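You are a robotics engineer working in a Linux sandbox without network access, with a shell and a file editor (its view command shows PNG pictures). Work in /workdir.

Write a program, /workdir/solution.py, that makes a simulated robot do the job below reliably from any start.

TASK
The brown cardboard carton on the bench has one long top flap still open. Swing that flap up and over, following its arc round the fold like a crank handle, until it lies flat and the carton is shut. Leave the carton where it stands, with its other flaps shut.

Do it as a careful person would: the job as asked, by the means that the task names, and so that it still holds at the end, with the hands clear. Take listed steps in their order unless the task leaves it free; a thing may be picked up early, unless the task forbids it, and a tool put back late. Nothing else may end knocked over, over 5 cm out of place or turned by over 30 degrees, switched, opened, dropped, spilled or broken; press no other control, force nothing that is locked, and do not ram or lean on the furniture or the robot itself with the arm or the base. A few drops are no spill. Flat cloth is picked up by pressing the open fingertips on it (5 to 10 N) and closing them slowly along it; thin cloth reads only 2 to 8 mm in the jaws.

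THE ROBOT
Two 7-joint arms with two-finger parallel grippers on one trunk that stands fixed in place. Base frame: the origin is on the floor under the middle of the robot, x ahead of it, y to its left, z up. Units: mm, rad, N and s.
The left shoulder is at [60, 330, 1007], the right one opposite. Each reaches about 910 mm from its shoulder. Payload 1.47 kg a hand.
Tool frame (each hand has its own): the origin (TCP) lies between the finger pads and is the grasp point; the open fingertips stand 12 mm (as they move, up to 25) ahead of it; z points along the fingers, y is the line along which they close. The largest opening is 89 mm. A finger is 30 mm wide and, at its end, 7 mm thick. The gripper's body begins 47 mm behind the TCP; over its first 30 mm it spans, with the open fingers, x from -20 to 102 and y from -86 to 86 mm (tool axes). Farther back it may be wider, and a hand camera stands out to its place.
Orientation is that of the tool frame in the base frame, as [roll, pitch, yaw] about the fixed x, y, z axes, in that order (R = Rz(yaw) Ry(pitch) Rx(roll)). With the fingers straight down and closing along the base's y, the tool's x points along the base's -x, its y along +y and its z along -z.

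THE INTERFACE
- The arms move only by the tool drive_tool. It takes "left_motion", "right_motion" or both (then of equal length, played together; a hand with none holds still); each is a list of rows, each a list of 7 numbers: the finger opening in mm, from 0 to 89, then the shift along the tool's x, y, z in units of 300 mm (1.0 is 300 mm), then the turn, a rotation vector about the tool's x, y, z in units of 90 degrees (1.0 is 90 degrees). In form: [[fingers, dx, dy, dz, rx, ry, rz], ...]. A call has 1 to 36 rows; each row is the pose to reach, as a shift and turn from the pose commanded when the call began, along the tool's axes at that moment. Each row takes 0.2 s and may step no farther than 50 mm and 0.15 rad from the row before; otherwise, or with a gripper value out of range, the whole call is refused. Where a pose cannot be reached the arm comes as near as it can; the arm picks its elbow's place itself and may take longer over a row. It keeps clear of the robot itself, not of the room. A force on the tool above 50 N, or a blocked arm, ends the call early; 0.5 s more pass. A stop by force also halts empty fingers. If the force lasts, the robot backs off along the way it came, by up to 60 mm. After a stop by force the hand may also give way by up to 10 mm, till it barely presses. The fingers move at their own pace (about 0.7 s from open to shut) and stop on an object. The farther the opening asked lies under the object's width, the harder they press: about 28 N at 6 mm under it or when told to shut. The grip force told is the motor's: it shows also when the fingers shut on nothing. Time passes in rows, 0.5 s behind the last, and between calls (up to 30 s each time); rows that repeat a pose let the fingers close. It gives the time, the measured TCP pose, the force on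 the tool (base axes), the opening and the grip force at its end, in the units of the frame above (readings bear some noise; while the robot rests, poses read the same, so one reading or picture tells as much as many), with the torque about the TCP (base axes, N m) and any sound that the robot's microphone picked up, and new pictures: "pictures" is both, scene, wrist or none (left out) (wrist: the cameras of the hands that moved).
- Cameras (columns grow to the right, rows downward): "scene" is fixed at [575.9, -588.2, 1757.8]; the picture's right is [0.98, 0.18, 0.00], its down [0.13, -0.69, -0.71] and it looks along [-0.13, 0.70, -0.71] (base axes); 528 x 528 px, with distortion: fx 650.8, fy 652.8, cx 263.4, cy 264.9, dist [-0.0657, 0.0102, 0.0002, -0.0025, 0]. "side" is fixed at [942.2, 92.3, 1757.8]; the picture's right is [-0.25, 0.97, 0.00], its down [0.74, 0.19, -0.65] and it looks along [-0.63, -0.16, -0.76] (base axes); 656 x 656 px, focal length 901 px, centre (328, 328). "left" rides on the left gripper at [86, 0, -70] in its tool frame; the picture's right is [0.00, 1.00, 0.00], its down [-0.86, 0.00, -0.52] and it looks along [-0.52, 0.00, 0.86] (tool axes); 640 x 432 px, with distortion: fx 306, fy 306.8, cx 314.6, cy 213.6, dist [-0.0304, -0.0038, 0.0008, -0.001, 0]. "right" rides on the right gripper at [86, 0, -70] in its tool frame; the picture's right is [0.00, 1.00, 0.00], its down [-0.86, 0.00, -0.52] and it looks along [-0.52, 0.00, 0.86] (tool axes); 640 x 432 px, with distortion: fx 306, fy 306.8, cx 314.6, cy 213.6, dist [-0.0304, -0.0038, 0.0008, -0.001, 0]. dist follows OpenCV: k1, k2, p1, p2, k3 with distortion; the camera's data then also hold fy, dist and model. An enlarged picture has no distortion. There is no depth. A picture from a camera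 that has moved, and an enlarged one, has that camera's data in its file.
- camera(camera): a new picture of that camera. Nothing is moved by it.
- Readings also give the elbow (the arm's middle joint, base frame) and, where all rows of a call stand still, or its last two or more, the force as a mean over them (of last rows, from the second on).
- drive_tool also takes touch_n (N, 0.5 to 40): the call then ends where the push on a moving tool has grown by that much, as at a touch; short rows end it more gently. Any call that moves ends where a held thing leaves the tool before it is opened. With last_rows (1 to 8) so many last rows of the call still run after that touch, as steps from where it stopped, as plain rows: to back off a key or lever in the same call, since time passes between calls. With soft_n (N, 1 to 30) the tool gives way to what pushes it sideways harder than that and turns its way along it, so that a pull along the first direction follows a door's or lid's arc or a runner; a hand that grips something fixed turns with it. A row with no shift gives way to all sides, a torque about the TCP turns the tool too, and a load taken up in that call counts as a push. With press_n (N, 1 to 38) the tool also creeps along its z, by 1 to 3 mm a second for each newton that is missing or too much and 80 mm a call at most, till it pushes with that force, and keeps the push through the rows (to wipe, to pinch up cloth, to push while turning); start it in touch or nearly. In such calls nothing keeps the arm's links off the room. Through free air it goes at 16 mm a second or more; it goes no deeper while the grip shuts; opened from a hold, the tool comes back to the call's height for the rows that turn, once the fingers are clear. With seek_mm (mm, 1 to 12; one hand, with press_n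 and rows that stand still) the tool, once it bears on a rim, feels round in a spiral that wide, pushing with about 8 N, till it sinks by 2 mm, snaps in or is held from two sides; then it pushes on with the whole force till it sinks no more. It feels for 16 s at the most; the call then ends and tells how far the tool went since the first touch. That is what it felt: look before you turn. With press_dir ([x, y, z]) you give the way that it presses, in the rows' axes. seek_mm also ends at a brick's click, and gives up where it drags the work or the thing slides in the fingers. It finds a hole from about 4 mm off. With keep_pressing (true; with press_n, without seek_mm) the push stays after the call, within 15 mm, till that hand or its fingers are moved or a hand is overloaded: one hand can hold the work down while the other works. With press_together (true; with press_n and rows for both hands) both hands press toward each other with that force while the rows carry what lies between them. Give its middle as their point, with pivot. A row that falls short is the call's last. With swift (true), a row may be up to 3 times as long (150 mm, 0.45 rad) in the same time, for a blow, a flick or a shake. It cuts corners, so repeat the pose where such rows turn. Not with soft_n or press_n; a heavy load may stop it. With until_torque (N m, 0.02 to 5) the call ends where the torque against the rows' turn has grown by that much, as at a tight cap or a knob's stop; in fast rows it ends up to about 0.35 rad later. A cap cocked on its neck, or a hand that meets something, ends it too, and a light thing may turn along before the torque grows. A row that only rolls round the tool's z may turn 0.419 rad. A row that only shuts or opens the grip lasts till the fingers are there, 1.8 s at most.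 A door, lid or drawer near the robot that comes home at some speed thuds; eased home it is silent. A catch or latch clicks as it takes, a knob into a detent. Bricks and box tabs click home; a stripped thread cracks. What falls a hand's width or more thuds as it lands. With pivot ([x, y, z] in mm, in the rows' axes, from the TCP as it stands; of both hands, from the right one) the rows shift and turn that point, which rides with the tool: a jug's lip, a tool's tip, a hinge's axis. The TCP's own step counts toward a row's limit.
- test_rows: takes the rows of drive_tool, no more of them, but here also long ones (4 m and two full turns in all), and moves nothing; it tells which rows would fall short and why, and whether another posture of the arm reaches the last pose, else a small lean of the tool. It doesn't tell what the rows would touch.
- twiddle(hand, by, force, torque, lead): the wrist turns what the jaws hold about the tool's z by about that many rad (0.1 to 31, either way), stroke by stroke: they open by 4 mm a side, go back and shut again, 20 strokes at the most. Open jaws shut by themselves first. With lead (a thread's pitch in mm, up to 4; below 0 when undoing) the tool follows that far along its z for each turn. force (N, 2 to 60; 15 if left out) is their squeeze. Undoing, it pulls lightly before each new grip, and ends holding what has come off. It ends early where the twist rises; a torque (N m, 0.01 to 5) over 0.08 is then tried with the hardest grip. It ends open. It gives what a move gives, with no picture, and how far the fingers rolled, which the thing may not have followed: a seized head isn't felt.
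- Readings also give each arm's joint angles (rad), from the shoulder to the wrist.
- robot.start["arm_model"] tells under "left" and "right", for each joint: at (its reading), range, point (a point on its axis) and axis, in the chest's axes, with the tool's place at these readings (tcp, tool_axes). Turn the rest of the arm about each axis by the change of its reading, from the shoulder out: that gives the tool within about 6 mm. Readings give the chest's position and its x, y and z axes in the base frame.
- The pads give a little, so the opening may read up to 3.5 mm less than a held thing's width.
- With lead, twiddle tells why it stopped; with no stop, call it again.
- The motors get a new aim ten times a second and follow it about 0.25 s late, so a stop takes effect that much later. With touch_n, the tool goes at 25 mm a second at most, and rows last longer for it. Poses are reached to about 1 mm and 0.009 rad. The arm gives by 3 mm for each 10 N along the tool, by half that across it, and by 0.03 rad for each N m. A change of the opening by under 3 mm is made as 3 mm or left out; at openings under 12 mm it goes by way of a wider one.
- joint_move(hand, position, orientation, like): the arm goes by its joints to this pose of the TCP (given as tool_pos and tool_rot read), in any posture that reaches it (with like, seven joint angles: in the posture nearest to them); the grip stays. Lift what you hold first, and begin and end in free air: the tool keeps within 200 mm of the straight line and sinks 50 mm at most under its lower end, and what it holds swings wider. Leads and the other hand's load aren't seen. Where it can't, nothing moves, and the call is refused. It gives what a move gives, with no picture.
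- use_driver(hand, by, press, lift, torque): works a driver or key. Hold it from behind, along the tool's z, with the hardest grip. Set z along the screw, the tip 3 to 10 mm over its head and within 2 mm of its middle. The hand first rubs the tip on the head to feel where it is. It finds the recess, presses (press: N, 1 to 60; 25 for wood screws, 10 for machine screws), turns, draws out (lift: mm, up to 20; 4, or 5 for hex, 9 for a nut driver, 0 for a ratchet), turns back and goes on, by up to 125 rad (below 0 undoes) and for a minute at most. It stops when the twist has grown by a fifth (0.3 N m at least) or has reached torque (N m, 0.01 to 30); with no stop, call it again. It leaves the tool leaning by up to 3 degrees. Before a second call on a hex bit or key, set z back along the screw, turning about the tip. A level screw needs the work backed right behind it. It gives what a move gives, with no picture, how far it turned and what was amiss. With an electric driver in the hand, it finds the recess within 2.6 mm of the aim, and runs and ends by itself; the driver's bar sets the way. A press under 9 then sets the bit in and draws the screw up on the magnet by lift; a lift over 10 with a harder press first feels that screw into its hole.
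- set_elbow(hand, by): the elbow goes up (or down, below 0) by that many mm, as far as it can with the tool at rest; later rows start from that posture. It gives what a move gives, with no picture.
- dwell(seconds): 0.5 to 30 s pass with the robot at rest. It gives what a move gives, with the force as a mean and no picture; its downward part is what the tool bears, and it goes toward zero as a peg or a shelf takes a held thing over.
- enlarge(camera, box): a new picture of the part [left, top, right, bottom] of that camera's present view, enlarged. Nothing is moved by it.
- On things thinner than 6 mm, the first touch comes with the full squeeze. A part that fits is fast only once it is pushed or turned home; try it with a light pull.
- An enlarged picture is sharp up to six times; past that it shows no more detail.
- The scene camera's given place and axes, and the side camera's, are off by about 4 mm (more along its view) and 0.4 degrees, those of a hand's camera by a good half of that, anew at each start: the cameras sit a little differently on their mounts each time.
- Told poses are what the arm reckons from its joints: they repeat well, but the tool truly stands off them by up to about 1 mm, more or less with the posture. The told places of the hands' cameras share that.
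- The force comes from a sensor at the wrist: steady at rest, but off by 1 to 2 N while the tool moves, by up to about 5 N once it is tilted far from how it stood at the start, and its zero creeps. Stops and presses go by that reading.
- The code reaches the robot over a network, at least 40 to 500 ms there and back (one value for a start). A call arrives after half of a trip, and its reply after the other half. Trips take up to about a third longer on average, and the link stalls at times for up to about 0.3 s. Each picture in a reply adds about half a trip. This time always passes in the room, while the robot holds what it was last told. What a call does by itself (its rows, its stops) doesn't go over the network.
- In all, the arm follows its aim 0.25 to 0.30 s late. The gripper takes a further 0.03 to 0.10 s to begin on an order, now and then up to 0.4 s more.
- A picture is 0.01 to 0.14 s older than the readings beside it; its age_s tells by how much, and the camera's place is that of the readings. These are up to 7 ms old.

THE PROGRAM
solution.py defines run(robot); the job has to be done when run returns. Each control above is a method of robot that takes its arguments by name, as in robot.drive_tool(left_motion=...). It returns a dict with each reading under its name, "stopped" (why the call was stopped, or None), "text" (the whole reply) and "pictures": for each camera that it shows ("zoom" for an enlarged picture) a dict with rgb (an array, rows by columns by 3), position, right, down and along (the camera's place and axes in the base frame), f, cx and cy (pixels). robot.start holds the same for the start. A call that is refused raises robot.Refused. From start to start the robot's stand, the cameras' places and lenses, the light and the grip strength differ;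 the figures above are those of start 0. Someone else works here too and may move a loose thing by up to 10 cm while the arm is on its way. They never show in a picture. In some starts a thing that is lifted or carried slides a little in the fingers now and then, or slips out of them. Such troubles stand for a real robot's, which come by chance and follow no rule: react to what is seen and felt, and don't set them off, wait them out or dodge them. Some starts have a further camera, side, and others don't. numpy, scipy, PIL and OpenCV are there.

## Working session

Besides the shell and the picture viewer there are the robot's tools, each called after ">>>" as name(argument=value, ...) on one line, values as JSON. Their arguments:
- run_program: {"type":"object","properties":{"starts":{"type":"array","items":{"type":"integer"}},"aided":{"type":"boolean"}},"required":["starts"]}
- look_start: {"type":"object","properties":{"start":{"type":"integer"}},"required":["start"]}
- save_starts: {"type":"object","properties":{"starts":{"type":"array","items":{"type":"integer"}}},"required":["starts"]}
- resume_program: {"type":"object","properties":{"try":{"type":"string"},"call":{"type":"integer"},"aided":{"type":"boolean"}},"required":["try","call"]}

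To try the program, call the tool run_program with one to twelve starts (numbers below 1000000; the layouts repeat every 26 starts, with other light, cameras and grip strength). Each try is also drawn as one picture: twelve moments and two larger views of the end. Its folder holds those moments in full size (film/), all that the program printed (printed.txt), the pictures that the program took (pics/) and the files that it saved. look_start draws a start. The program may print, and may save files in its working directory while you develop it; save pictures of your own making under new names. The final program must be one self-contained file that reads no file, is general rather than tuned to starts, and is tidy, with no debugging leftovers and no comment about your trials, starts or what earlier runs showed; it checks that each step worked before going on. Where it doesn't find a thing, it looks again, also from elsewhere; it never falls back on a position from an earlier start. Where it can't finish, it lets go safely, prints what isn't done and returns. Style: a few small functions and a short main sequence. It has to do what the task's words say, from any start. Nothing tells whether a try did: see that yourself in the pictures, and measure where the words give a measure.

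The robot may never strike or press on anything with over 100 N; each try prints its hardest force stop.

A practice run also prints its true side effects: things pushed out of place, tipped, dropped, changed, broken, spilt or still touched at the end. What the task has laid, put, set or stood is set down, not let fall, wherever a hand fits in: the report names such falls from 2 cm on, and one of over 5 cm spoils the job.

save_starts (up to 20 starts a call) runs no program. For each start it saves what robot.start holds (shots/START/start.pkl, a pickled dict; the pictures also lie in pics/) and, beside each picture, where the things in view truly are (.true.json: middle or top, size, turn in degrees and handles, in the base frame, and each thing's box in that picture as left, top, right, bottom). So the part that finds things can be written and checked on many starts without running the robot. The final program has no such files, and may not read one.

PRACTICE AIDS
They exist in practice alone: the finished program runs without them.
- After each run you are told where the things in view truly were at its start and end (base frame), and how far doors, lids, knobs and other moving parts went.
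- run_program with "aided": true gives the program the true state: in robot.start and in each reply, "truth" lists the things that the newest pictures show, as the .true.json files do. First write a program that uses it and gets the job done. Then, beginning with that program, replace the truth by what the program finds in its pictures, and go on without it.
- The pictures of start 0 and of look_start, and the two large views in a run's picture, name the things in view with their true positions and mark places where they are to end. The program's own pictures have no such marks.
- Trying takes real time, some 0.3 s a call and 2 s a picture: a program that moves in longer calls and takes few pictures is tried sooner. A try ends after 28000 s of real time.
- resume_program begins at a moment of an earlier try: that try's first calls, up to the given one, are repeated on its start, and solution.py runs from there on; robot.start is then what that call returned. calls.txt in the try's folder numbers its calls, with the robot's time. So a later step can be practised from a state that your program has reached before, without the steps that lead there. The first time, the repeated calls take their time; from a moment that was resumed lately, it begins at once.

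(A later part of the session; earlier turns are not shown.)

>>> run_program(starts=[1,2,3,4,5,7,21,8], aided=true)

```text
start 1: the program ran to its end; ended at 67 s after 30 calls; force stops 0; side effects: none; picture: runs/007_start1/film.png
truly, at the start (base frame, mm): empty carton front flap middle [535.0, 73.0, 1071.0], turned to 55.3 degrees (shut -90.0, open 60.0); empty carton right flap middle [588.0, -148.0, 1027.0], turned to -90.0 degrees (shut -90.0, open 60.0)
truly, at the end (base frame, mm): empty carton front flap middle [623.0, -15.0, 1032.0], turned to -90.0 degrees (shut -90.0, open 60.0); empty carton right flap middle [588.0, -148.0, 1028.0], turned to -90.0 degrees (shut -90.0, open 60.0); empty carton left flap middle [756.0, 20.0, 1028.0], turned to -90.0 degrees (shut -90.0, open 60.0)
truly, parts that move: empty carton front flap turns from -90 (shut) to 60 (open) degrees: 55.3 at the start, -90 to 55.3 on the way, -90 at the end; empty carton right flap turns from -90 (shut) to 60 (open) degrees: -90 at the start, -90 to -90 on the way, -90 at the end; empty carton left flap turns from -90 (shut) to 60 (open) degrees: -90 at the start, -90 to -90 on the way, -90 at the end; empty carton back flap turns from -90 (shut) to 60 (open) degrees: -90 at the start, -90 to -90 on the way, -90 at the end; left bench drawer slides from 0 (shut) to 380 (open) mm: 0 at the start, 0 to 0 on the way, 0 at the end
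CASE miss1
  found ([570.8, 31.9, 1032.2], [-45.4, 34.5], [370.0, 274.0], [0.82, 0.66, 0.5])
  3.0 drive_tool left  [281.6, 152.0, 1349.1] [-0.3, -0.2, 0.5] [0.653, -0.36, 0.115, 1.251, -0.148, 2.066, -2.459] []
  4.5 drive_tool right  [307.2, -88.4, 1324.6] [0.4, 0.0, -0.1] [0.703, -0.25, 0.159, 1.262, -0.162, 1.957, -2.356] []
  found ([570.5, 31.5, 1033.1], [-45.4, 34.0], [370.0, 273.0], [0.89, 0.67, 0.45])
  9.3 drive_tool right  [307.1, -190.0, 1324.6] [0.0, 0.6, 0.0] [0.67, -0.463, -0.003, 1.443, -0.166, 1.955, -2.555] []
  12.3 joint_move left  [430.0, 173.9, 1273.1] [-1.4, -1.4, 0.7] [0.38, -0.794, -0.113, 2.281, 0.531, 0.787, -0.735] []
  13.4 drive_tool left  [430.1, 173.8, 1273.4] [-1.4, -1.1, 0.8] [0.38, -0.792, -0.115, 2.279, 0.529, 0.787, -0.737] []
  found ([572.8, 30.0, 1035.0], [-45.0, 35.4], [374.0, 276.0], [0.89, 0.72, 0.53])
  test every row is in reach
  22.5 drive_tool left  [429.4, 173.4, 1134.2] [-1.0, -1.4, 0.7] [0.4, -0.819, -0.113, 2.601, 0.555, 0.609, -0.84] []
  found ([572.2, 29.5, 1034.7], [-45.1, 35.1], [371.0, 273.0], [0.88, 0.58, 0.3])
  29.5 drive_tool left  [485.5, 118.0, 1073.3] [-0.9, -1.3, 0.6] [0.618, -0.492, -0.155, 2.559, 0.747, 0.279, -0.977] []
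  31.5 drive_tool left  [494.4, 107.8, 1092.7] [-1.1, -1.4, 0.7] [0.6, -0.464, -0.133, 2.496, 0.721, 0.302, -0.934] []
  37.8 drive_tool left  [566.4, 36.9, 1149.5] [-1.2, -1.1, 0.6] [0.503, -0.159, -0.009, 2.068, 0.531, 0.442, -0.677] []
  found ([573.3, 28.6, 1035.0], [-45.0, 99.5], [370.0, 271.0], [0.63, 0.52, 0.47])
  46.7 drive_tool left  [628.7, -26.1, 1077.6] [-0.9, -1.2, 0.6] [0.52, 0.173, 0.047, 1.888, 0.665, 0.271, -0.798] []
  54.9 drive_tool left  [629.3, -26.9, 1060.5] [-0.6, -1.5, 2.4] [0.513, 0.194, 0.065, 1.904, 0.7, 0.237, -0.838] []
  57.1 drive_tool left stopped in row 7 (left hand): the force  [629.9, -27.3, 1060.4] [-0.4, -1.7, 2.0] [0.513, 0.195, 0.065, 1.901, 0.703, 0.237, -0.827] []
  59.0 drive_tool left  [607.4, -3.6, 1162.2] [-0.7, -1.3, 0.5] [0.515, 0.019, 0.0, 1.845, 0.469, 0.471, -0.604] []
  61.4 dwell left  [606.9, -4.1, 1162.7] [-0.9, -1.6, 0.6] [0.517, 0.019, 0.002, 1.845, 0.469, 0.471, -0.602] []
The carton is shut.
  63.9 drive_tool left  [563.5, 39.1, 1213.5] [-0.9, -1.4, 0.8] [0.487, -0.182, -0.017, 1.92, 0.435, 0.604, -0.576] []
  66.6 drive_tool left  [431.2, 171.5, 1275.8] [-1.3, -1.5, 0.8] [0.435, -0.791, -0.136, 2.274, 0.466, 0.768, -0.681] []

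start 2: the program ran to its end; ended at 60 s after 29 calls; force stops 0; side effects: none; picture: runs/007_start2/film.png
truly, at the start (base frame, mm): empty carton front flap middle [571.0, 37.0, 1071.0], turned to 55.3 degrees (shut -90.0, open 60.0); empty carton right flap middle [623.0, -183.0, 1027.0], turned to -90.0 degrees (shut -90.0, open 60.0)
truly, at the end (base frame, mm): empty carton front flap middle [658.0, -50.0, 1032.0], turned to -90.0 degrees (shut -90.0, open 60.0); empty carton right flap middle [623.0, -183.0, 1028.0], turned to -90.0 degrees (shut -90.0, open 60.0); empty carton left flap middle [791.0, -15.0, 1028.0], turned to -90.0 degrees (shut -90.0, open 60.0)
truly, parts that move: empty carton front flap turns from -90 (shut) to 60 (open) degrees: 55.3 at the start, -90 to 55.3 on the way, -90 at the end; empty carton right flap turns from -90 (shut) to 60 (open) degrees: -90 at the start, -90 to -90 on the way, -90 at the end; empty carton left flap turns from -90 (shut) to 60 (open) degrees: -90 at the start, -90 to -90 on the way, -90 at the end; empty carton back flap turns from -90 (shut) to 60 (open) degrees: -90 at the start, -90 to -90 on the way, -90 at the end; left bench drawer slides from 0 (shut) to 380 (open) mm: 0 at the start, 0 to 0 on the way, 0 at the end
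CASE moved_early
  found ([602.7, -1.7, 1031.8], [-44.8, 34.9], [368.0, 273.0], [0.75, 0.66, 0.54])
  2.7 drive_tool right  [286.7, -189.8, 1312.0] [-0.1, 0.2, 0.0] [0.864, -0.349, -0.182, 1.306, -0.075, 2.176, -2.494] []
  5.6 joint_move left  [560.1, 153.7, 1270.9] [-1.2, 0.7, -1.6] [0.991, -0.459, -0.611, 2.004, 0.272, 0.593, -0.63] []
  7.1 drive_tool left  [559.4, 153.8, 1272.7] [-1.0, 1.2, -1.4] [0.995, -0.461, -0.614, 1.998, 0.274, 0.6, -0.635] []
  found ([608.7, -3.3, 1030.7], [-44.7, 35.1], [374.0, 277.0], [0.69, 0.65, 0.56])
  10.2 drive_tool left  [466.5, 138.0, 1269.7] [-1.6, 1.2, -1.3] [0.801, -0.702, -0.333, 2.238, 0.147, 0.6, -0.436] []
  found ([607.8, -1.5, 1033.6], [-45.0, 34.7], [372.0, 275.0], [0.77, 0.67, 0.55])
  test every row is in reach
  18.5 drive_tool left  [463.3, 142.2, 1131.4] [-0.9, 0.7, -1.5] [0.799, -0.714, -0.391, 2.555, 0.164, 0.405, -0.522] []
  found ([606.6, -3.4, 1033.0], [-45.0, 34.4], [370.0, 274.0], [0.78, 0.58, 0.37])
  24.9 drive_tool left  [519.7, 86.1, 1070.0] [-1.2, 1.0, -1.1] [1.147, -0.407, -0.639, 2.484, 0.346, 0.115, -0.674] []
  26.7 drive_tool left  [528.8, 76.1, 1090.1] [-1.0, 0.9, -2.0] [1.127, -0.372, -0.609, 2.41, 0.333, 0.169, -0.637] []
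  32.9 drive_tool left  [600.7, 5.4, 1148.8] [-0.7, 1.0, -1.1] [1.136, -0.01, -0.62, 1.915, 0.497, 0.433, -0.648] []
  found ([607.1, -3.4, 1033.8], [-44.8, 97.8], [369.0, 272.0], [0.49, 0.47, 0.49])
  41.2 drive_tool left  [663.6, -57.0, 1076.0] [-1.1, 1.0, -1.6] [1.023, 0.375, -0.538, 1.655, 0.906, 0.419, -0.883] []
  49.1 drive_tool left  [664.8, -58.7, 1059.8] [-1.5, 0.8, 1.4] [1.002, 0.393, -0.503, 1.667, 0.955, 0.387, -0.932] []
  50.9 drive_tool left stopped in row 5 (left hand): the force  [664.8, -58.6, 1059.9] [-1.1, 0.4, -0.5] [0.998, 0.391, -0.497, 1.67, 0.96, 0.382, -0.939] []
  52.7 drive_tool left  [642.0, -35.6, 1161.5] [-0.7, 0.8, -1.3] [1.082, 0.215, -0.614, 1.644, 0.639, 0.539, -0.681] []
  54.9 dwell left  [642.0, -36.0, 1161.2] [-0.7, 0.7, -1.3] [1.082, 0.215, -0.613, 1.644, 0.641, 0.539, -0.682] []
The carton is shut.
  57.0 drive_tool left  [598.5, 7.0, 1211.9] [-1.1, 0.8, -1.8] [1.136, -0.035, -0.632, 1.768, 0.365, 0.585, -0.517] []
  59.5 drive_tool left  [466.1, 141.0, 1274.5] [-1.1, 0.7, -1.4] [0.932, -0.738, -0.424, 2.227, -0.007, 0.613, -0.321] []

start 3: the program ran to its end; ended at 71 s after 39 calls; force stops 0; side effects: none; picture: runs/007_start3/film.png
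truly, at the start (base frame, mm): empty carton front flap middle [535.0, 2.0, 1071.0], turned to 55.3 degrees (shut -90.0, open 60.0); empty carton right flap middle [588.0, -218.0, 1027.0], turned to -90.0 degrees (shut -90.0, open 60.0)
truly, at the end (base frame, mm): empty carton front flap middle [623.0, -86.0, 1032.0], turned to -90.0 degrees (shut -90.0, open 60.0); empty carton right flap middle [588.0, -218.0, 1028.0], turned to -90.0 degrees (shut -90.0, open 60.0); empty carton left flap middle [756.0, -51.0, 1028.0], turned to -90.0 degrees (shut -90.0, open 60.0)
truly, parts that move: empty carton front flap turns from -90 (shut) to 60 (open) degrees: 55.3 at the start, -90 to 58.4 on the way, -90 at the end; empty carton right flap turns from -90 (shut) to 60 (open) degrees: -90 at the start, -90 to -90 on the way, -90 at the end; empty carton left flap turns from -90 (shut) to 60 (open) degrees: -90 at the start, -90 to -90 on the way, -90 at the end; empty carton back flap turns from -90 (shut) to 60 (open) degrees: -90 at the start, -90 to -90 on the way, -90 at the end; left bench drawer slides from 0 (shut) to 380 (open) mm: 0 at the start, 0 to 0 on the way, 0 at the end
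-0.422, -0.176, 2.08, 0.255, 0.485, -0.386] []
  found ([575.9, -40.0, 1026.9], [-44.9, 34.5], [377.0, 278.0], [0.75, 0.72, 0.62])
  test every row is in reach
  16.0 drive_tool left  [494.8, 41.1, 1123.6] [0.0, -0.1, 1.0] [0.833, -0.389, -0.232, 2.396, 0.346, 0.23, -0.508] []
  found ([575.8, -41.4, 1028.9], [-45.1, 31.0], [374.0, 275.0], [0.7, 0.69, 0.6])
Backing away: the carton is no longer seen in its place.
  19.0 drive_tool left  [450.0, 86.2, 1171.1] [0.4, -0.1, 0.5] [0.705, -0.639, -0.162, 2.449, 0.25, 0.438, -0.433] []
  20.8 drive_tool left  [498.0, 36.7, 1268.1] [0.3, -0.2, 0.8] [0.737, -0.417, -0.154, 2.086, 0.272, 0.482, -0.394] []
  21.7 drive_tool left  [498.7, 37.5, 1266.3] [0.1, -0.3, 0.9] [0.738, -0.417, -0.155, 2.091, 0.276, 0.476, -0.4] []
  found ([575.6, -40.2, 1027.7], [-45.0, 31.2], [376.0, 277.0], [0.77, 0.73, 0.63])
  24.8 drive_tool left  [433.6, 101.2, 1267.4] [0.4, -0.2, 0.8] [0.677, -0.721, -0.147, 2.292, 0.239, 0.583, -0.396] []
  found ([575.7, -39.8, 1027.3], [-44.8, 31.9], [376.0, 278.0], [0.82, 0.74, 0.62])
  test every row is in reach
  33.3 drive_tool left  [428.5, 107.6, 1114.2] [0.1, -0.2, 0.5] [0.754, -0.757, -0.225, 2.697, 0.295, 0.26, -0.531] []
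  found ([574.6, -41.8, 1029.9], [-45.0, 31.7], [372.0, 274.0], [0.81, 0.64, 0.45])
  39.6 drive_tool left  [485.9, 48.9, 1057.8] [-0.1, -0.5, 0.7] [1.154, -0.394, -0.51, 2.581, 0.428, -0.056, -0.644] []
  41.3 drive_tool left  [496.2, 40.3, 1078.0] [0.2, -0.3, 0.9] [1.086, -0.363, -0.447, 2.508, 0.412, 0.01, -0.597] []
  47.7 drive_tool left  [567.6, -32.8, 1142.7] [0.0, 0.0, 0.5] [0.935, -0.038, -0.321, 1.979, 0.372, 0.358, -0.468] []
  found ([573.6, -38.3, 1028.9], [-45.1, 101.1], [376.0, 278.0], [0.57, 0.54, 0.56])
  55.7 drive_tool left  [632.6, -95.0, 1070.1] [0.3, -0.1, 0.8] [0.843, 0.321, -0.215, 1.73, 0.618, 0.269, -0.648] []
  62.2 drive_tool left stopped in row 29 (left hand): the force [633.2, -96.6, 1060.4] [0.4, -0.3, 1.8] [0.836, 0.333, -0.197, 1.744, 0.637, 0.232, -0.66] []
  64.0 drive_tool left  [609.2, -72.9, 1155.3] [0.0, 0.0, 0.6] [0.902, 0.157, -0.302, 1.721, 0.403, 0.433, -0.445] []
  66.4 dwell left  [609.2, -73.0, 1155.1] [0.0, 0.1, 0.4] [0.901, 0.157, -0.302, 1.721, 0.403, 0.433, -0.447] []
The carton is shut.
  68.4 drive_tool left  [566.3, -29.9, 1206.7] [0.1, -0.3, 0.6] [0.908, -0.065, -0.307, 1.833, 0.248, 0.522, -0.344] []
  70.9 drive_tool left  [434.9, 102.0, 1268.6] [0.0, -0.5, 0.5] [0.812, -0.731, -0.243, 2.283, 0.087, 0.581, -0.288] []

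start 4: the program ran to its end; ended at 85 s after 46 calls; force stops 0; side effects: none; picture: runs/007_start4/film.png
truly, at the start (base frame, mm): empty carton front flap middle [535.0, 73.0, 1071.0], turned to 55.3 degrees (shut -90.0, open 60.0); empty carton right flap middle [588.0, -148.0, 1027.0], turned to -90.0 degrees (shut -90.0, open 60.0)
truly, at the end (base frame, mm): empty carton front flap middle [623.0, -15.0, 1032.0], turned to -90.0 degrees (shut -90.0, open 60.0); empty carton right flap middle [588.0, -148.0, 1028.0], turned to -90.0 degrees (shut -90.0, open 60.0); empty carton left flap middle [756.0, 20.0, 1028.0], turned to -90.0 degrees (shut -90.0, open 60.0)
truly, parts that move: empty carton front flap turns from -90 (shut) to 60 (open) degrees: 55.3 at the start, -90 to 55.3 on the way, -90 at the end; empty carton right flap turns from -90 (shut) to 60 (open) degrees: -90 at the start, -90 to -90 on the way, -90 at the end; empty carton left flap turns from -90 (shut) to 60 (open) degrees: -90 at the start, -90 to -90 on the way, -90 at the end; empty carton back flap turns from -90 (shut) to 60 (open) degrees: -90 at the start, -90 to -90 on the way, -90 at the end; left bench drawer slides from 0 (shut) to 380 (open) mm: 0 at the start, 0 to 0 on the way, 0 at the end
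.546] []
  31.8 drive_tool left  [537.1, 123.0, 1150.8] [0.0, -0.3, -1.2] [-0.223, 0.035, 0.356, 1.632, -2.478, -0.841, 2.196] []
  found ([572.6, 30.9, 1034.7], [-44.8, 34.8], [370.0, 273.0], [0.79, 0.66, 0.5])
Backing away: the carton is no longer seen in its place.
  34.1 drive_tool left  [493.6, 167.2, 1201.5] [-0.1, -0.1, -1.4] [-0.291, -0.103, 0.271, 1.639, -2.416, -1.033, 2.149] []
  35.9 drive_tool left  [403.4, 257.7, 1275.3] [0.0, -0.2, -1.5] [-0.377, -0.339, -0.04, 1.768, -2.201, -1.337, 1.888] []
  36.7 drive_tool left  [402.4, 258.0, 1275.0] [0.2, -0.4, -1.7] [-0.377, -0.34, -0.045, 1.775, -2.196, -1.34, 1.887] []
  found ([572.2, 31.2, 1034.7], [-44.9, 34.3], [370.0, 274.0], [0.84, 0.68, 0.51])
  39.0 drive_tool left  [430.4, 171.6, 1275.0] [-0.1, 0.1, -1.5] [-0.344, -0.325, 0.183, 1.717, -2.231, -1.155, 2.082] []
  found ([572.5, 31.3, 1035.1], [-45.1, 34.1], [370.0, 273.0], [0.89, 0.71, 0.53])
  test every row is in reach
  46.9 drive_tool left  [428.3, 176.9, 1130.1] [0.0, 0.0, -1.0] [-0.25, -0.387, 0.101, 2.206, -2.152, -0.93, 1.745] []
  found ([573.0, 30.0, 1035.5], [-45.0, 33.1], [369.0, 274.0], [0.92, 0.62, 0.34])
  52.4 drive_tool left  [484.0, 119.7, 1069.4] [0.0, -0.1, -1.2] [-0.162, -0.183, 0.197, 2.218, -1.991, -0.675, 1.606] []
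  54.0 drive_tool left  [494.5, 109.3, 1090.4] [0.0, -0.1, -1.6] [-0.176, -0.148, 0.255, 2.082, -2.121, -0.686, 1.789] []
  60.1 drive_tool left  [565.5, 38.3, 1150.0] [-0.2, 0.0, -1.4] [0.031, 0.236, 0.403, 1.353, -2.826, -0.773, 2.606] []
  found ([570.2, 31.4, 1035.0], [-44.9, 100.1], [369.0, 274.0], [0.51, 0.51, 0.51])
  67.5 drive_tool left  [628.2, -24.7, 1077.7] [0.0, 0.2, -1.2] [0.478, 0.527, -0.108, 1.127, -2.611, -0.717, 2.499] []
  75.2 drive_tool left  [629.7, -26.1, 1060.6] [-0.9, -0.2, 0.5] [0.464, 0.524, -0.089, 1.187, -2.587, -0.668, 2.457] []
  77.5 drive_tool left stopped in row 8 (left hand): the force  [629.5, -25.8, 1060.6] [-0.1, -0.7, -0.2] [0.461, 0.515, -0.086, 1.204, -2.578, -0.656, 2.443] []
  79.1 drive_tool left  [606.7, -2.9, 1162.4] [0.1, -0.1, -1.5] [0.532, 0.524, -0.237, 0.876, -2.627, -0.979, 2.621] []
  81.1 dwell left  [606.7, -3.0, 1162.8] [-0.1, -0.1, -1.2] [0.532, 0.522, -0.237, 0.878, -2.627, -0.977, 2.62] []
The carton is shut.
  82.7 drive_tool left  [564.3, 40.8, 1214.2] [0.1, -0.2, -1.6] [0.525, 0.332, -0.26, 1.009, -2.637, -1.051, 2.597] []
  85.0 drive_tool left  [430.4, 173.1, 1275.0] [0.0, -0.1, -1.5] [0.435, -0.337, -0.328, 1.677, -2.555, -1.004, 2.321] []

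start 5: the program ran to its end; ended at 96 s after 44 calls; force stops 0; side effects: none; picture: runs/007_start5/film.png
truly, at the start (base frame, mm): empty carton front flap middle [571.0, 37.0, 1071.0], turned to 55.3 degrees (shut -90.0, open 60.0); empty carton right flap middle [623.0, -183.0, 1027.0], turned to -90.0 degrees (shut -90.0, open 60.0)
truly, at the end (base frame, mm): empty carton front flap middle [658.0, -50.0, 1032.0], turned to -90.0 degrees (shut -90.0, open 60.0); empty carton right flap middle [623.0, -183.0, 1028.0], turned to -90.0 degrees (shut -90.0, open 60.0); empty carton left flap middle [791.0, -15.0, 1028.0], turned to -90.0 degrees (shut -90.0, open 60.0)
truly, parts that move: empty carton front flap turns from -90 (shut) to 60 (open) degrees: 55.3 at the start, -90 to 55.3 on the way, -90 at the end; empty carton right flap turns from -90 (shut) to 60 (open) degrees: -90 at the start, -90 to -90 on the way, -90 at the end; empty carton left flap turns from -90 (shut) to 60 (open) degrees: -90 at the start, -90 to -90 on the way, -90 at the end; empty carton back flap turns from -90 (shut) to 60 (open) degrees: -90 at the start, -90 to -90 on the way, -90 at the end; left bench drawer slides from 0 (shut) to 380 (open) mm: 0 at the start, 0 to 0 on the way, 0 at the end
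7, 1086.4] [-0.3, -1.0, 0.3] [1.173, -0.367, -0.658, 2.405, 0.321, 0.161, -0.635] []
  31.5 drive_tool left  [602.8, 2.8, 1145.3] [-0.4, -0.7, 0.1] [1.201, 0.002, -0.684, 1.911, 0.538, 0.426, -0.677] []
  found ([609.8, -4.8, 1029.6], [-45.3, 98.7], [370.0, 275.0], [0.49, 0.44, 0.42])
  40.1 drive_tool left  [664.4, -60.2, 1072.2] [-0.1, -0.8, 0.1] [1.061, 0.398, -0.585, 1.646, 0.969, 0.433, -0.93] []
  44.4 drive_tool left  [643.8, -38.2, 1157.5] [-0.2, -1.1, -0.3] [1.141, 0.243, -0.689, 1.628, 0.691, 0.559, -0.709] []
  46.7 dwell left  [644.2, -38.0, 1157.9] [-0.1, -1.0, 0.1] [1.141, 0.243, -0.689, 1.628, 0.693, 0.559, -0.71] []
Backing away: the flap is not seen lying flat.
  49.0 drive_tool left  [601.3, 5.3, 1209.9] [-0.2, -0.9, -0.1] [1.218, -0.019, -0.721, 1.754, 0.393, 0.593, -0.531] []
  51.4 drive_tool left  [468.4, 137.8, 1269.3] [-0.3, -1.2, -0.1] [0.974, -0.744, -0.452, 2.239, -0.052, 0.59, -0.3] []
  52.4 drive_tool left  [469.9, 138.7, 1270.9] [0.1, -1.0, -0.2] [0.979, -0.738, -0.459, 2.225, -0.045, 0.604, -0.302] []
  found ([598.0, -9.2, 1039.8], [-44.5, 140.0], [378.0, 270.0], [0.01, 0.23, 0.44])
  test every row is in reach
  62.4 drive_tool left  [571.5, 16.8, 1207.1] [-0.4, -0.9, -0.1] [1.232, -0.173, -0.672, 1.909, 0.194, 0.517, -0.386] []
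  found ([601.9, -5.9, 1038.1], [-44.6, 140.0], [367.0, 270.0], [0.0, 0.22, 0.43])
  69.2 drive_tool left  [625.6, -36.3, 1141.0] [-0.6, -1.1, 0.0] [1.19, 0.175, -0.682, 1.754, 0.642, 0.463, -0.667] []
  71.0 drive_tool left  [638.1, -48.8, 1122.9] [-0.4, -0.9, 0.0] [1.143, 0.253, -0.642, 1.707, 0.723, 0.456, -0.73] []
  74.6 drive_tool left  [654.7, -64.6, 1082.2] [-0.3, -0.9, -0.1] [1.108, 0.368, -0.609, 1.67, 0.897, 0.408, -0.846] []
  82.7 drive_tool left  [655.1, -66.5, 1064.3] [-0.2, -1.0, 0.1] [1.086, 0.387, -0.572, 1.684, 0.946, 0.375, -0.894] []
  87.0 drive_tool left stopped in row 18 (left hand): the force [656.5, -65.3, 1059.5] [0.0, -1.0, 0.9] [1.066, 0.391, -0.553, 1.686, 0.967, 0.375, -0.925] []
  89.0 drive_tool left  [631.5, -41.7, 1167.4] [-0.2, -0.8, -0.1] [1.182, 0.197, -0.691, 1.665, 0.604, 0.524, -0.618] []
  91.3 dwell left  [631.5, -41.9, 1167.1] [-0.3, -0.8, -0.2] [1.18, 0.197, -0.691, 1.665, 0.604, 0.524, -0.62] []
The carton is shut.
  93.5 drive_tool left  [587.4, 0.4, 1218.1] [-0.3, -0.5, -0.2] [1.243, -0.072, -0.698, 1.789, 0.267, 0.567, -0.41] []
  95.9 drive_tool left  [456.1, 131.6, 1280.1] [-0.2, -0.8, -0.3] [1.004, -0.768, -0.436, 2.227, -0.124, 0.621, -0.199] []

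start 7: the program ran to its end; ended at 69 s after 41 calls; force stops 0; side effects: none; picture: runs/007_start7/film.png
truly, at the start (base frame, mm): empty carton front flap middle [535.0, 73.0, 1071.0], turned to 55.3 degrees (shut -90.0, open 60.0); empty carton right flap middle [588.0, -148.0, 1027.0], turned to -90.0 degrees (shut -90.0, open 60.0)
truly, at the end (base frame, mm): empty carton front flap middle [647.0, -35.0, 1032.0], turned to -90.0 degrees (shut -90.0, open 60.0); empty carton right flap middle [615.0, -169.0, 1028.0], turned to -90.0 degrees (shut -90.0, open 60.0); empty carton left flap middle [779.0, 3.0, 1028.0], turned to -90.0 degrees (shut -90.0, open 60.0)
truly, parts that move: empty carton front flap turns from -90 (shut) to 60 (open) degrees: 55.3 at the start, -90 to 60 on the way, -90 at the end; empty carton right flap turns from -90 (shut) to 60 (open) degrees: -90 at the start, -90 to -90 on the way, -90 at the end; empty carton left flap turns from -90 (shut) to 60 (open) degrees: -90 at the start, -90 to -90 on the way, -90 at the end; empty carton back flap turns from -90 (shut) to 60 (open) degrees: -90 at the start, -90 to -90 on the way, -90 at the end; left bench drawer slides from 0 (shut) to 380 (open) mm: 0 at the start, 0 to 0 on the way, 0 at the end
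2, -0.716, -0.241, 2.595, 0.202, 0.379, -0.452] []
  found ([573.4, 31.2, 1030.0], [-45.0, 35.5], [376.0, 277.0], [0.79, 0.61, 0.43])
  19.9 drive_tool left  [494.6, 54.4, 1065.8] [0.0, -0.1, 0.0] [1.019, -0.375, -0.426, 2.517, 0.358, 0.087, -0.578] []
  21.5 drive_tool left  [504.0, 43.6, 1086.3] [0.0, 0.2, -0.8] [0.988, -0.344, -0.391, 2.438, 0.335, 0.145, -0.536] []
  27.5 drive_tool left  [575.3, -25.7, 1143.5] [-0.1, 0.1, 0.1] [0.956, -0.031, -0.36, 1.965, 0.38, 0.368, -0.487] []
  found ([597.5, 9.4, 1030.5], [-43.8, 109.3], [373.0, 275.0], [0.56, 0.53, 0.53])
Backing away: the carton is no longer seen in its place.
  30.0 drive_tool left  [531.5, 17.1, 1195.6] [0.2, 0.0, 0.0] [0.897, -0.26, -0.311, 2.051, 0.194, 0.49, -0.353] []
  31.9 drive_tool left  [441.2, 109.4, 1268.5] [0.2, 0.1, 0.1] [0.824, -0.733, -0.271, 2.281, 0.084, 0.578, -0.305] []
  32.7 drive_tool left  [440.4, 107.2, 1268.2] [0.1, 0.0, 0.1] [0.822, -0.731, -0.267, 2.281, 0.084, 0.576, -0.302] []
  found ([597.9, 8.8, 1031.3], [-43.8, 109.6], [372.0, 273.0], [0.77, 0.5, 0.42])
  34.6 drive_tool left  [453.7, 146.9, 1271.6] [0.2, -0.3, 0.2] [0.819, -0.764, -0.342, 2.271, 0.079, 0.614, -0.377] []
  found ([598.1, 8.9, 1031.6], [-43.8, 109.5], [371.0, 273.0], [0.77, 0.5, 0.41])
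  test every row is in reach
  40.9 drive_tool left  [532.1, 72.3, 1215.1] [-0.2, -0.3, 0.0] [0.909, -0.367, -0.398, 2.072, 0.15, 0.565, -0.377] []
  found ([597.9, 8.5, 1031.5], [-43.7, 109.4], [372.0, 273.0], [0.76, 0.5, 0.42])
  46.4 drive_tool left  [586.8, 19.7, 1151.8] [-0.3, -0.1, 0.1] [1.016, -0.089, -0.494, 1.991, 0.414, 0.407, -0.574] []
  48.0 drive_tool left  [604.7, 2.5, 1143.2] [0.1, 0.1, -0.1] [1.018, 0.009, -0.499, 1.915, 0.506, 0.408, -0.63] []
  53.6 drive_tool left  [655.1, -45.7, 1073.6] [0.2, 0.2, 0.3] [0.965, 0.314, -0.45, 1.733, 0.84, 0.354, -0.848] []
  61.6 drive_tool left stopped in row 36 (left hand): the force [655.5, -46.5, 1060.1] [0.0, 0.0, 0.8] [0.941, 0.328, -0.415, 1.744, 0.887, 0.328, -0.897] []
  63.1 drive_tool left  [632.4, -25.2, 1158.9] [-0.1, -0.1, -0.2] [1.021, 0.15, -0.527, 1.721, 0.559, 0.49, -0.616] []
  65.2 dwell left  [632.8, -25.1, 1158.9] [-0.1, 0.2, -0.2] [1.021, 0.15, -0.525, 1.719, 0.56, 0.489, -0.618] []
The carton is shut.
  66.8 drive_tool left  [589.4, 17.6, 1210.7] [0.2, -0.3, -0.5] [1.037, -0.089, -0.524, 1.831, 0.307, 0.56, -0.457] []
  68.9 drive_tool left  [453.5, 146.7, 1272.2] [0.1, -0.2, -0.2] [0.859, -0.771, -0.365, 2.264, 0.014, 0.623, -0.321] []

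start 21: the program ran to its end; ended at 56 s after 33 calls; force stops 0; side effects: none; picture: runs/007_start21/film.png
truly, at the start (base frame, mm): empty carton front flap middle [571.0, 37.0, 1071.0], turned to 55.3 degrees (shut -90.0, open 60.0); empty carton right flap middle [623.0, -183.0, 1027.0], turned to -90.0 degrees (shut -90.0, open 60.0)
truly, at the end (base frame, mm): empty carton front flap middle [658.0, -50.0, 1032.0], turned to -90.0 degrees (shut -90.0, open 60.0); empty carton right flap middle [623.0, -183.0, 1028.0], turned to -90.0 degrees (shut -90.0, open 60.0); empty carton left flap middle [791.0, -15.0, 1028.0], turned to -90.0 degrees (shut -90.0, open 60.0)
truly, parts that move: empty carton front flap turns from -90 (shut) to 60 (open) degrees: 55.3 at the start, -90 to 55.3 on the way, -90 at the end; empty carton right flap turns from -90 (shut) to 60 (open) degrees: -90 at the start, -90 to -90 on the way, -90 at the end; empty carton left flap turns from -90 (shut) to 60 (open) degrees: -90 at the start, -90 to -90 on the way, -90 at the end; empty carton back flap turns from -90 (shut) to 60 (open) degrees: -90 at the start, -90 to -90 on the way, -90 at the end; left bench drawer slides from 0 (shut) to 380 (open) mm: 0 at the start, 0 to 0 on the way, 0 at the end
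CASE miss2
  found ([610.4, 0.0, 1032.7], [-45.0, 34.6], [374.0, 276.0], [0.66, 0.53, 0.42])
  2.7 drive_tool left  [280.2, 525.0, 1297.3] [0.4, 0.2, -0.1] [-0.841, -0.471, -0.033, 1.543, 0.185, 1.906, 2.344] []
  3.9 drive_tool right  [341.9, -191.0, 1298.0] [0.2, -0.1, 0.1] [1.344, -0.52, -0.386, 1.517, -0.428, 1.937, -2.337] []
  found ([609.4, 0.6, 1031.8], [-45.2, 34.6], [375.0, 276.0], [0.71, 0.61, 0.54])
  6.6 drive_tool left  [279.8, 524.7, 1326.8] [-0.2, 0.5, 0.1] [-0.836, -0.567, -0.129, 1.613, 0.34, 1.782, 2.311] []
  7.8 drive_tool right  [341.6, -190.9, 1327.4] [0.2, -0.2, -0.1] [1.311, -0.616, -0.239, 1.616, -0.6, 1.826, -2.286] []
  found ([609.0, -0.1, 1031.2], [-45.1, 34.4], [374.0, 277.0], [0.71, 0.64, 0.59])
  13.1 joint_move left  [468.2, 141.3, 1271.6] [-0.5, 0.3, 0.4] [0.813, -0.703, -0.353, 2.232, 0.154, 0.607, -0.45] []
  13.8 drive_tool left  [467.3, 141.5, 1270.7] [-0.5, 0.6, 0.5] [0.806, -0.703, -0.346, 2.232, 0.154, 0.614, -0.44] []
  found ([610.8, -0.5, 1031.3], [-45.0, 34.4], [375.0, 277.0], [0.91, 0.81, 0.68])
  test every row is in reach
  21.0 drive_tool left  [466.5, 144.9, 1127.3] [-0.6, 0.4, 0.8] [0.812, -0.712, -0.412, 2.567, 0.166, 0.38, -0.546] []
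  found ([609.1, 0.3, 1030.5], [-45.0, 35.8], [375.0, 277.0], [0.9, 0.69, 0.47])
  26.5 drive_tool left  [522.8, 87.2, 1067.2] [-0.4, 0.3, 0.7] [1.19, -0.407, -0.684, 2.485, 0.353, 0.096, -0.696] []
  28.0 drive_tool left  [532.4, 77.6, 1087.1] [-0.6, 0.3, 0.5] [1.169, -0.37, -0.654, 2.405, 0.342, 0.162, -0.656] []
  34.0 drive_tool left  [604.0, 7.0, 1145.4] [-0.4, 0.4, 0.5] [1.159, 0.0, -0.651, 1.909, 0.518, 0.436, -0.66] []
  found ([609.9, 1.0, 1031.2], [-45.0, 99.5], [374.0, 276.0], [0.67, 0.6, 0.59])
  41.3 drive_tool left  [667.7, -56.7, 1074.8] [-0.4, 0.4, 0.4] [1.035, 0.393, -0.56, 1.641, 0.937, 0.426, -0.913] []
  48.9 drive_tool left stopped in row 35 (left hand): the force [667.7, -57.6, 1061.0] [-0.5, 0.3, 1.4] [1.019, 0.403, -0.532, 1.658, 0.976, 0.394, -0.946] ['heard: thud']
  50.5 drive_tool left  [644.4, -34.4, 1158.0] [-0.5, 0.2, 0.1] [1.101, 0.229, -0.646, 1.637, 0.679, 0.553, -0.702] []
  52.6 dwell left  [645.1, -34.2, 1159.0] [-0.5, 0.5, 0.6] [1.1, 0.23, -0.646, 1.634, 0.679, 0.555, -0.702] []
The carton is shut.
  54.3 drive_tool left  [601.8, 9.1, 1210.3] [-0.4, 0.5, 0.4] [1.164, -0.026, -0.67, 1.761, 0.393, 0.592, -0.532] []
  56.4 drive_tool left  [468.4, 140.8, 1270.0] [-0.7, 0.4, 0.1] [0.946, -0.74, -0.438, 2.238, -0.021, 0.597, -0.321] []

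start 8: the program ran to its end; ended at 63 s after 117 calls; force stops 0; side effects: none; picture: runs/007_start8/film.png
truly, at the start (base frame, mm): empty carton front flap middle [571.0, 37.0, 1071.0], turned to 55.3 degrees (shut -90.0, open 60.0); empty carton right flap middle [623.0, -183.0, 1027.0], turned to -90.0 degrees (shut -90.0, open 60.0)
truly, at the end (base frame, mm): empty carton front flap middle [571.0, 37.0, 1071.0], turned to 55.3 degrees (shut -90.0, open 60.0); empty carton right flap middle [623.0, -183.0, 1027.0], turned to -90.0 degrees (shut -90.0, open 60.0); empty carton left flap middle [791.0, -15.0, 1027.0], turned to -90.0 degrees (shut -90.0, open 60.0)
truly, parts that move: empty carton front flap turns from -90 (shut) to 60 (open) degrees: 55.3 at the start, 55.3 to 55.3 on the way, 55.3 at the end; empty carton right flap turns from -90 (shut) to 60 (open) degrees: -90 at the start, -90 to -90 on the way, -90 at the end; empty carton left flap turns from -90 (shut) to 60 (open) degrees: -90 at the start, -90 to -90 on the way, -90 at the end
80.0], [0.87, 0.73, 0.56])
  found ([615.6, -3.2, 1025.1], [-45.1, 34.6], [378.0, 280.0], [0.89, 0.73, 0.55])
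  37.9 drive_tool left  [470.8, 136.5, 1266.6] [0.2, 0.9, -1.5] [0.81, -0.688, -0.346, 2.236, 0.164, 0.593, -0.454] []
  found ([615.5, -3.1, 1025.0], [-45.2, 34.5], [378.0, 279.0], [0.89, 0.74, 0.58])
  found ([615.6, -2.9, 1025.1], [-45.2, 34.6], [377.0, 279.0], [0.89, 0.75, 0.59])
  41.5 drive_tool left  [470.0, 136.8, 1325.4] [0.6, 0.7, -1.4] [0.829, -0.639, -0.342, 2.04, 0.141, 0.73, -0.401] []
  found ([616.3, -3.1, 1024.3], [-45.3, 34.5], [378.0, 280.0], [0.84, 0.73, 0.58])
  found ([615.9, -2.8, 1024.5], [-45.1, 34.7], [377.0, 279.0], [0.82, 0.73, 0.6])
  44.8 drive_tool left  [471.0, 137.4, 1326.1] [0.6, 1.2, -1.0] [0.831, -0.634, -0.346, 2.032, 0.143, 0.738, -0.401] []
  found ([616.0, -3.1, 1024.6], [-45.2, 34.4], [377.0, 279.0], [0.84, 0.73, 0.59])
  found ([616.1, -3.2, 1024.4], [-45.1, 34.4], [378.0, 279.0], [0.85, 0.72, 0.57])
Backing away: the carton was not seen standing still.
  48.4 drive_tool left  [470.4, 136.9, 1266.8] [0.2, 0.7, -0.9] [0.822, -0.695, -0.354, 2.241, 0.155, 0.588, -0.445] []
  49.2 drive_tool left  [471.8, 135.8, 1265.2] [0.0, 0.9, -1.6] [0.819, -0.686, -0.351, 2.238, 0.148, 0.59, -0.447] []
  found ([615.7, -3.0, 1024.6], [-45.2, 34.8], [378.0, 280.0], [0.89, 0.73, 0.55])
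  found ([615.2, -2.6, 1025.1], [-45.3, 35.0], [378.0, 279.0], [0.89, 0.73, 0.56])
  52.4 drive_tool left  [470.3, 136.4, 1266.3] [0.1, 0.3, -1.5] [0.813, -0.693, -0.346, 2.243, 0.152, 0.585, -0.435] []
  found ([615.7, -3.2, 1024.9], [-45.3, 34.6], [378.0, 279.0], [0.89, 0.73, 0.55])
  found ([615.6, -3.2, 1024.9], [-45.3, 34.6], [377.0, 279.0], [0.86, 0.72, 0.56])
  56.0 drive_tool left  [470.6, 136.5, 1326.1] [0.6, 0.2, -1.2] [0.819, -0.63, -0.337, 2.03, 0.154, 0.742, -0.405] []
  found ([616.3, -3.0, 1024.1], [-45.1, 34.3], [378.0, 280.0], [0.84, 0.73, 0.59])
  found ([615.8, -3.1, 1024.7], [-45.1, 34.7], [377.0, 279.0], [0.85, 0.73, 0.59])
  59.2 drive_tool left  [471.4, 137.1, 1326.3] [0.3, 0.4, -1.4] [0.819, -0.632, -0.337, 2.035, 0.15, 0.733, -0.412] []
  found ([616.3, -2.9, 1024.4], [-45.3, 34.5], [378.0, 279.0], [0.84, 0.73, 0.58])
  found ([615.6, -2.9, 1024.8], [-45.2, 34.8], [377.0, 279.0], [0.84, 0.73, 0.6])
Backing away: the carton was not seen standing still.
  62.9 drive_tool left  [470.0, 136.9, 1266.5] [0.4, 0.2, -1.1] [0.812, -0.695, -0.346, 2.244, 0.164, 0.583, -0.456] []
Not done: the flap could not be seen to be shut.
```

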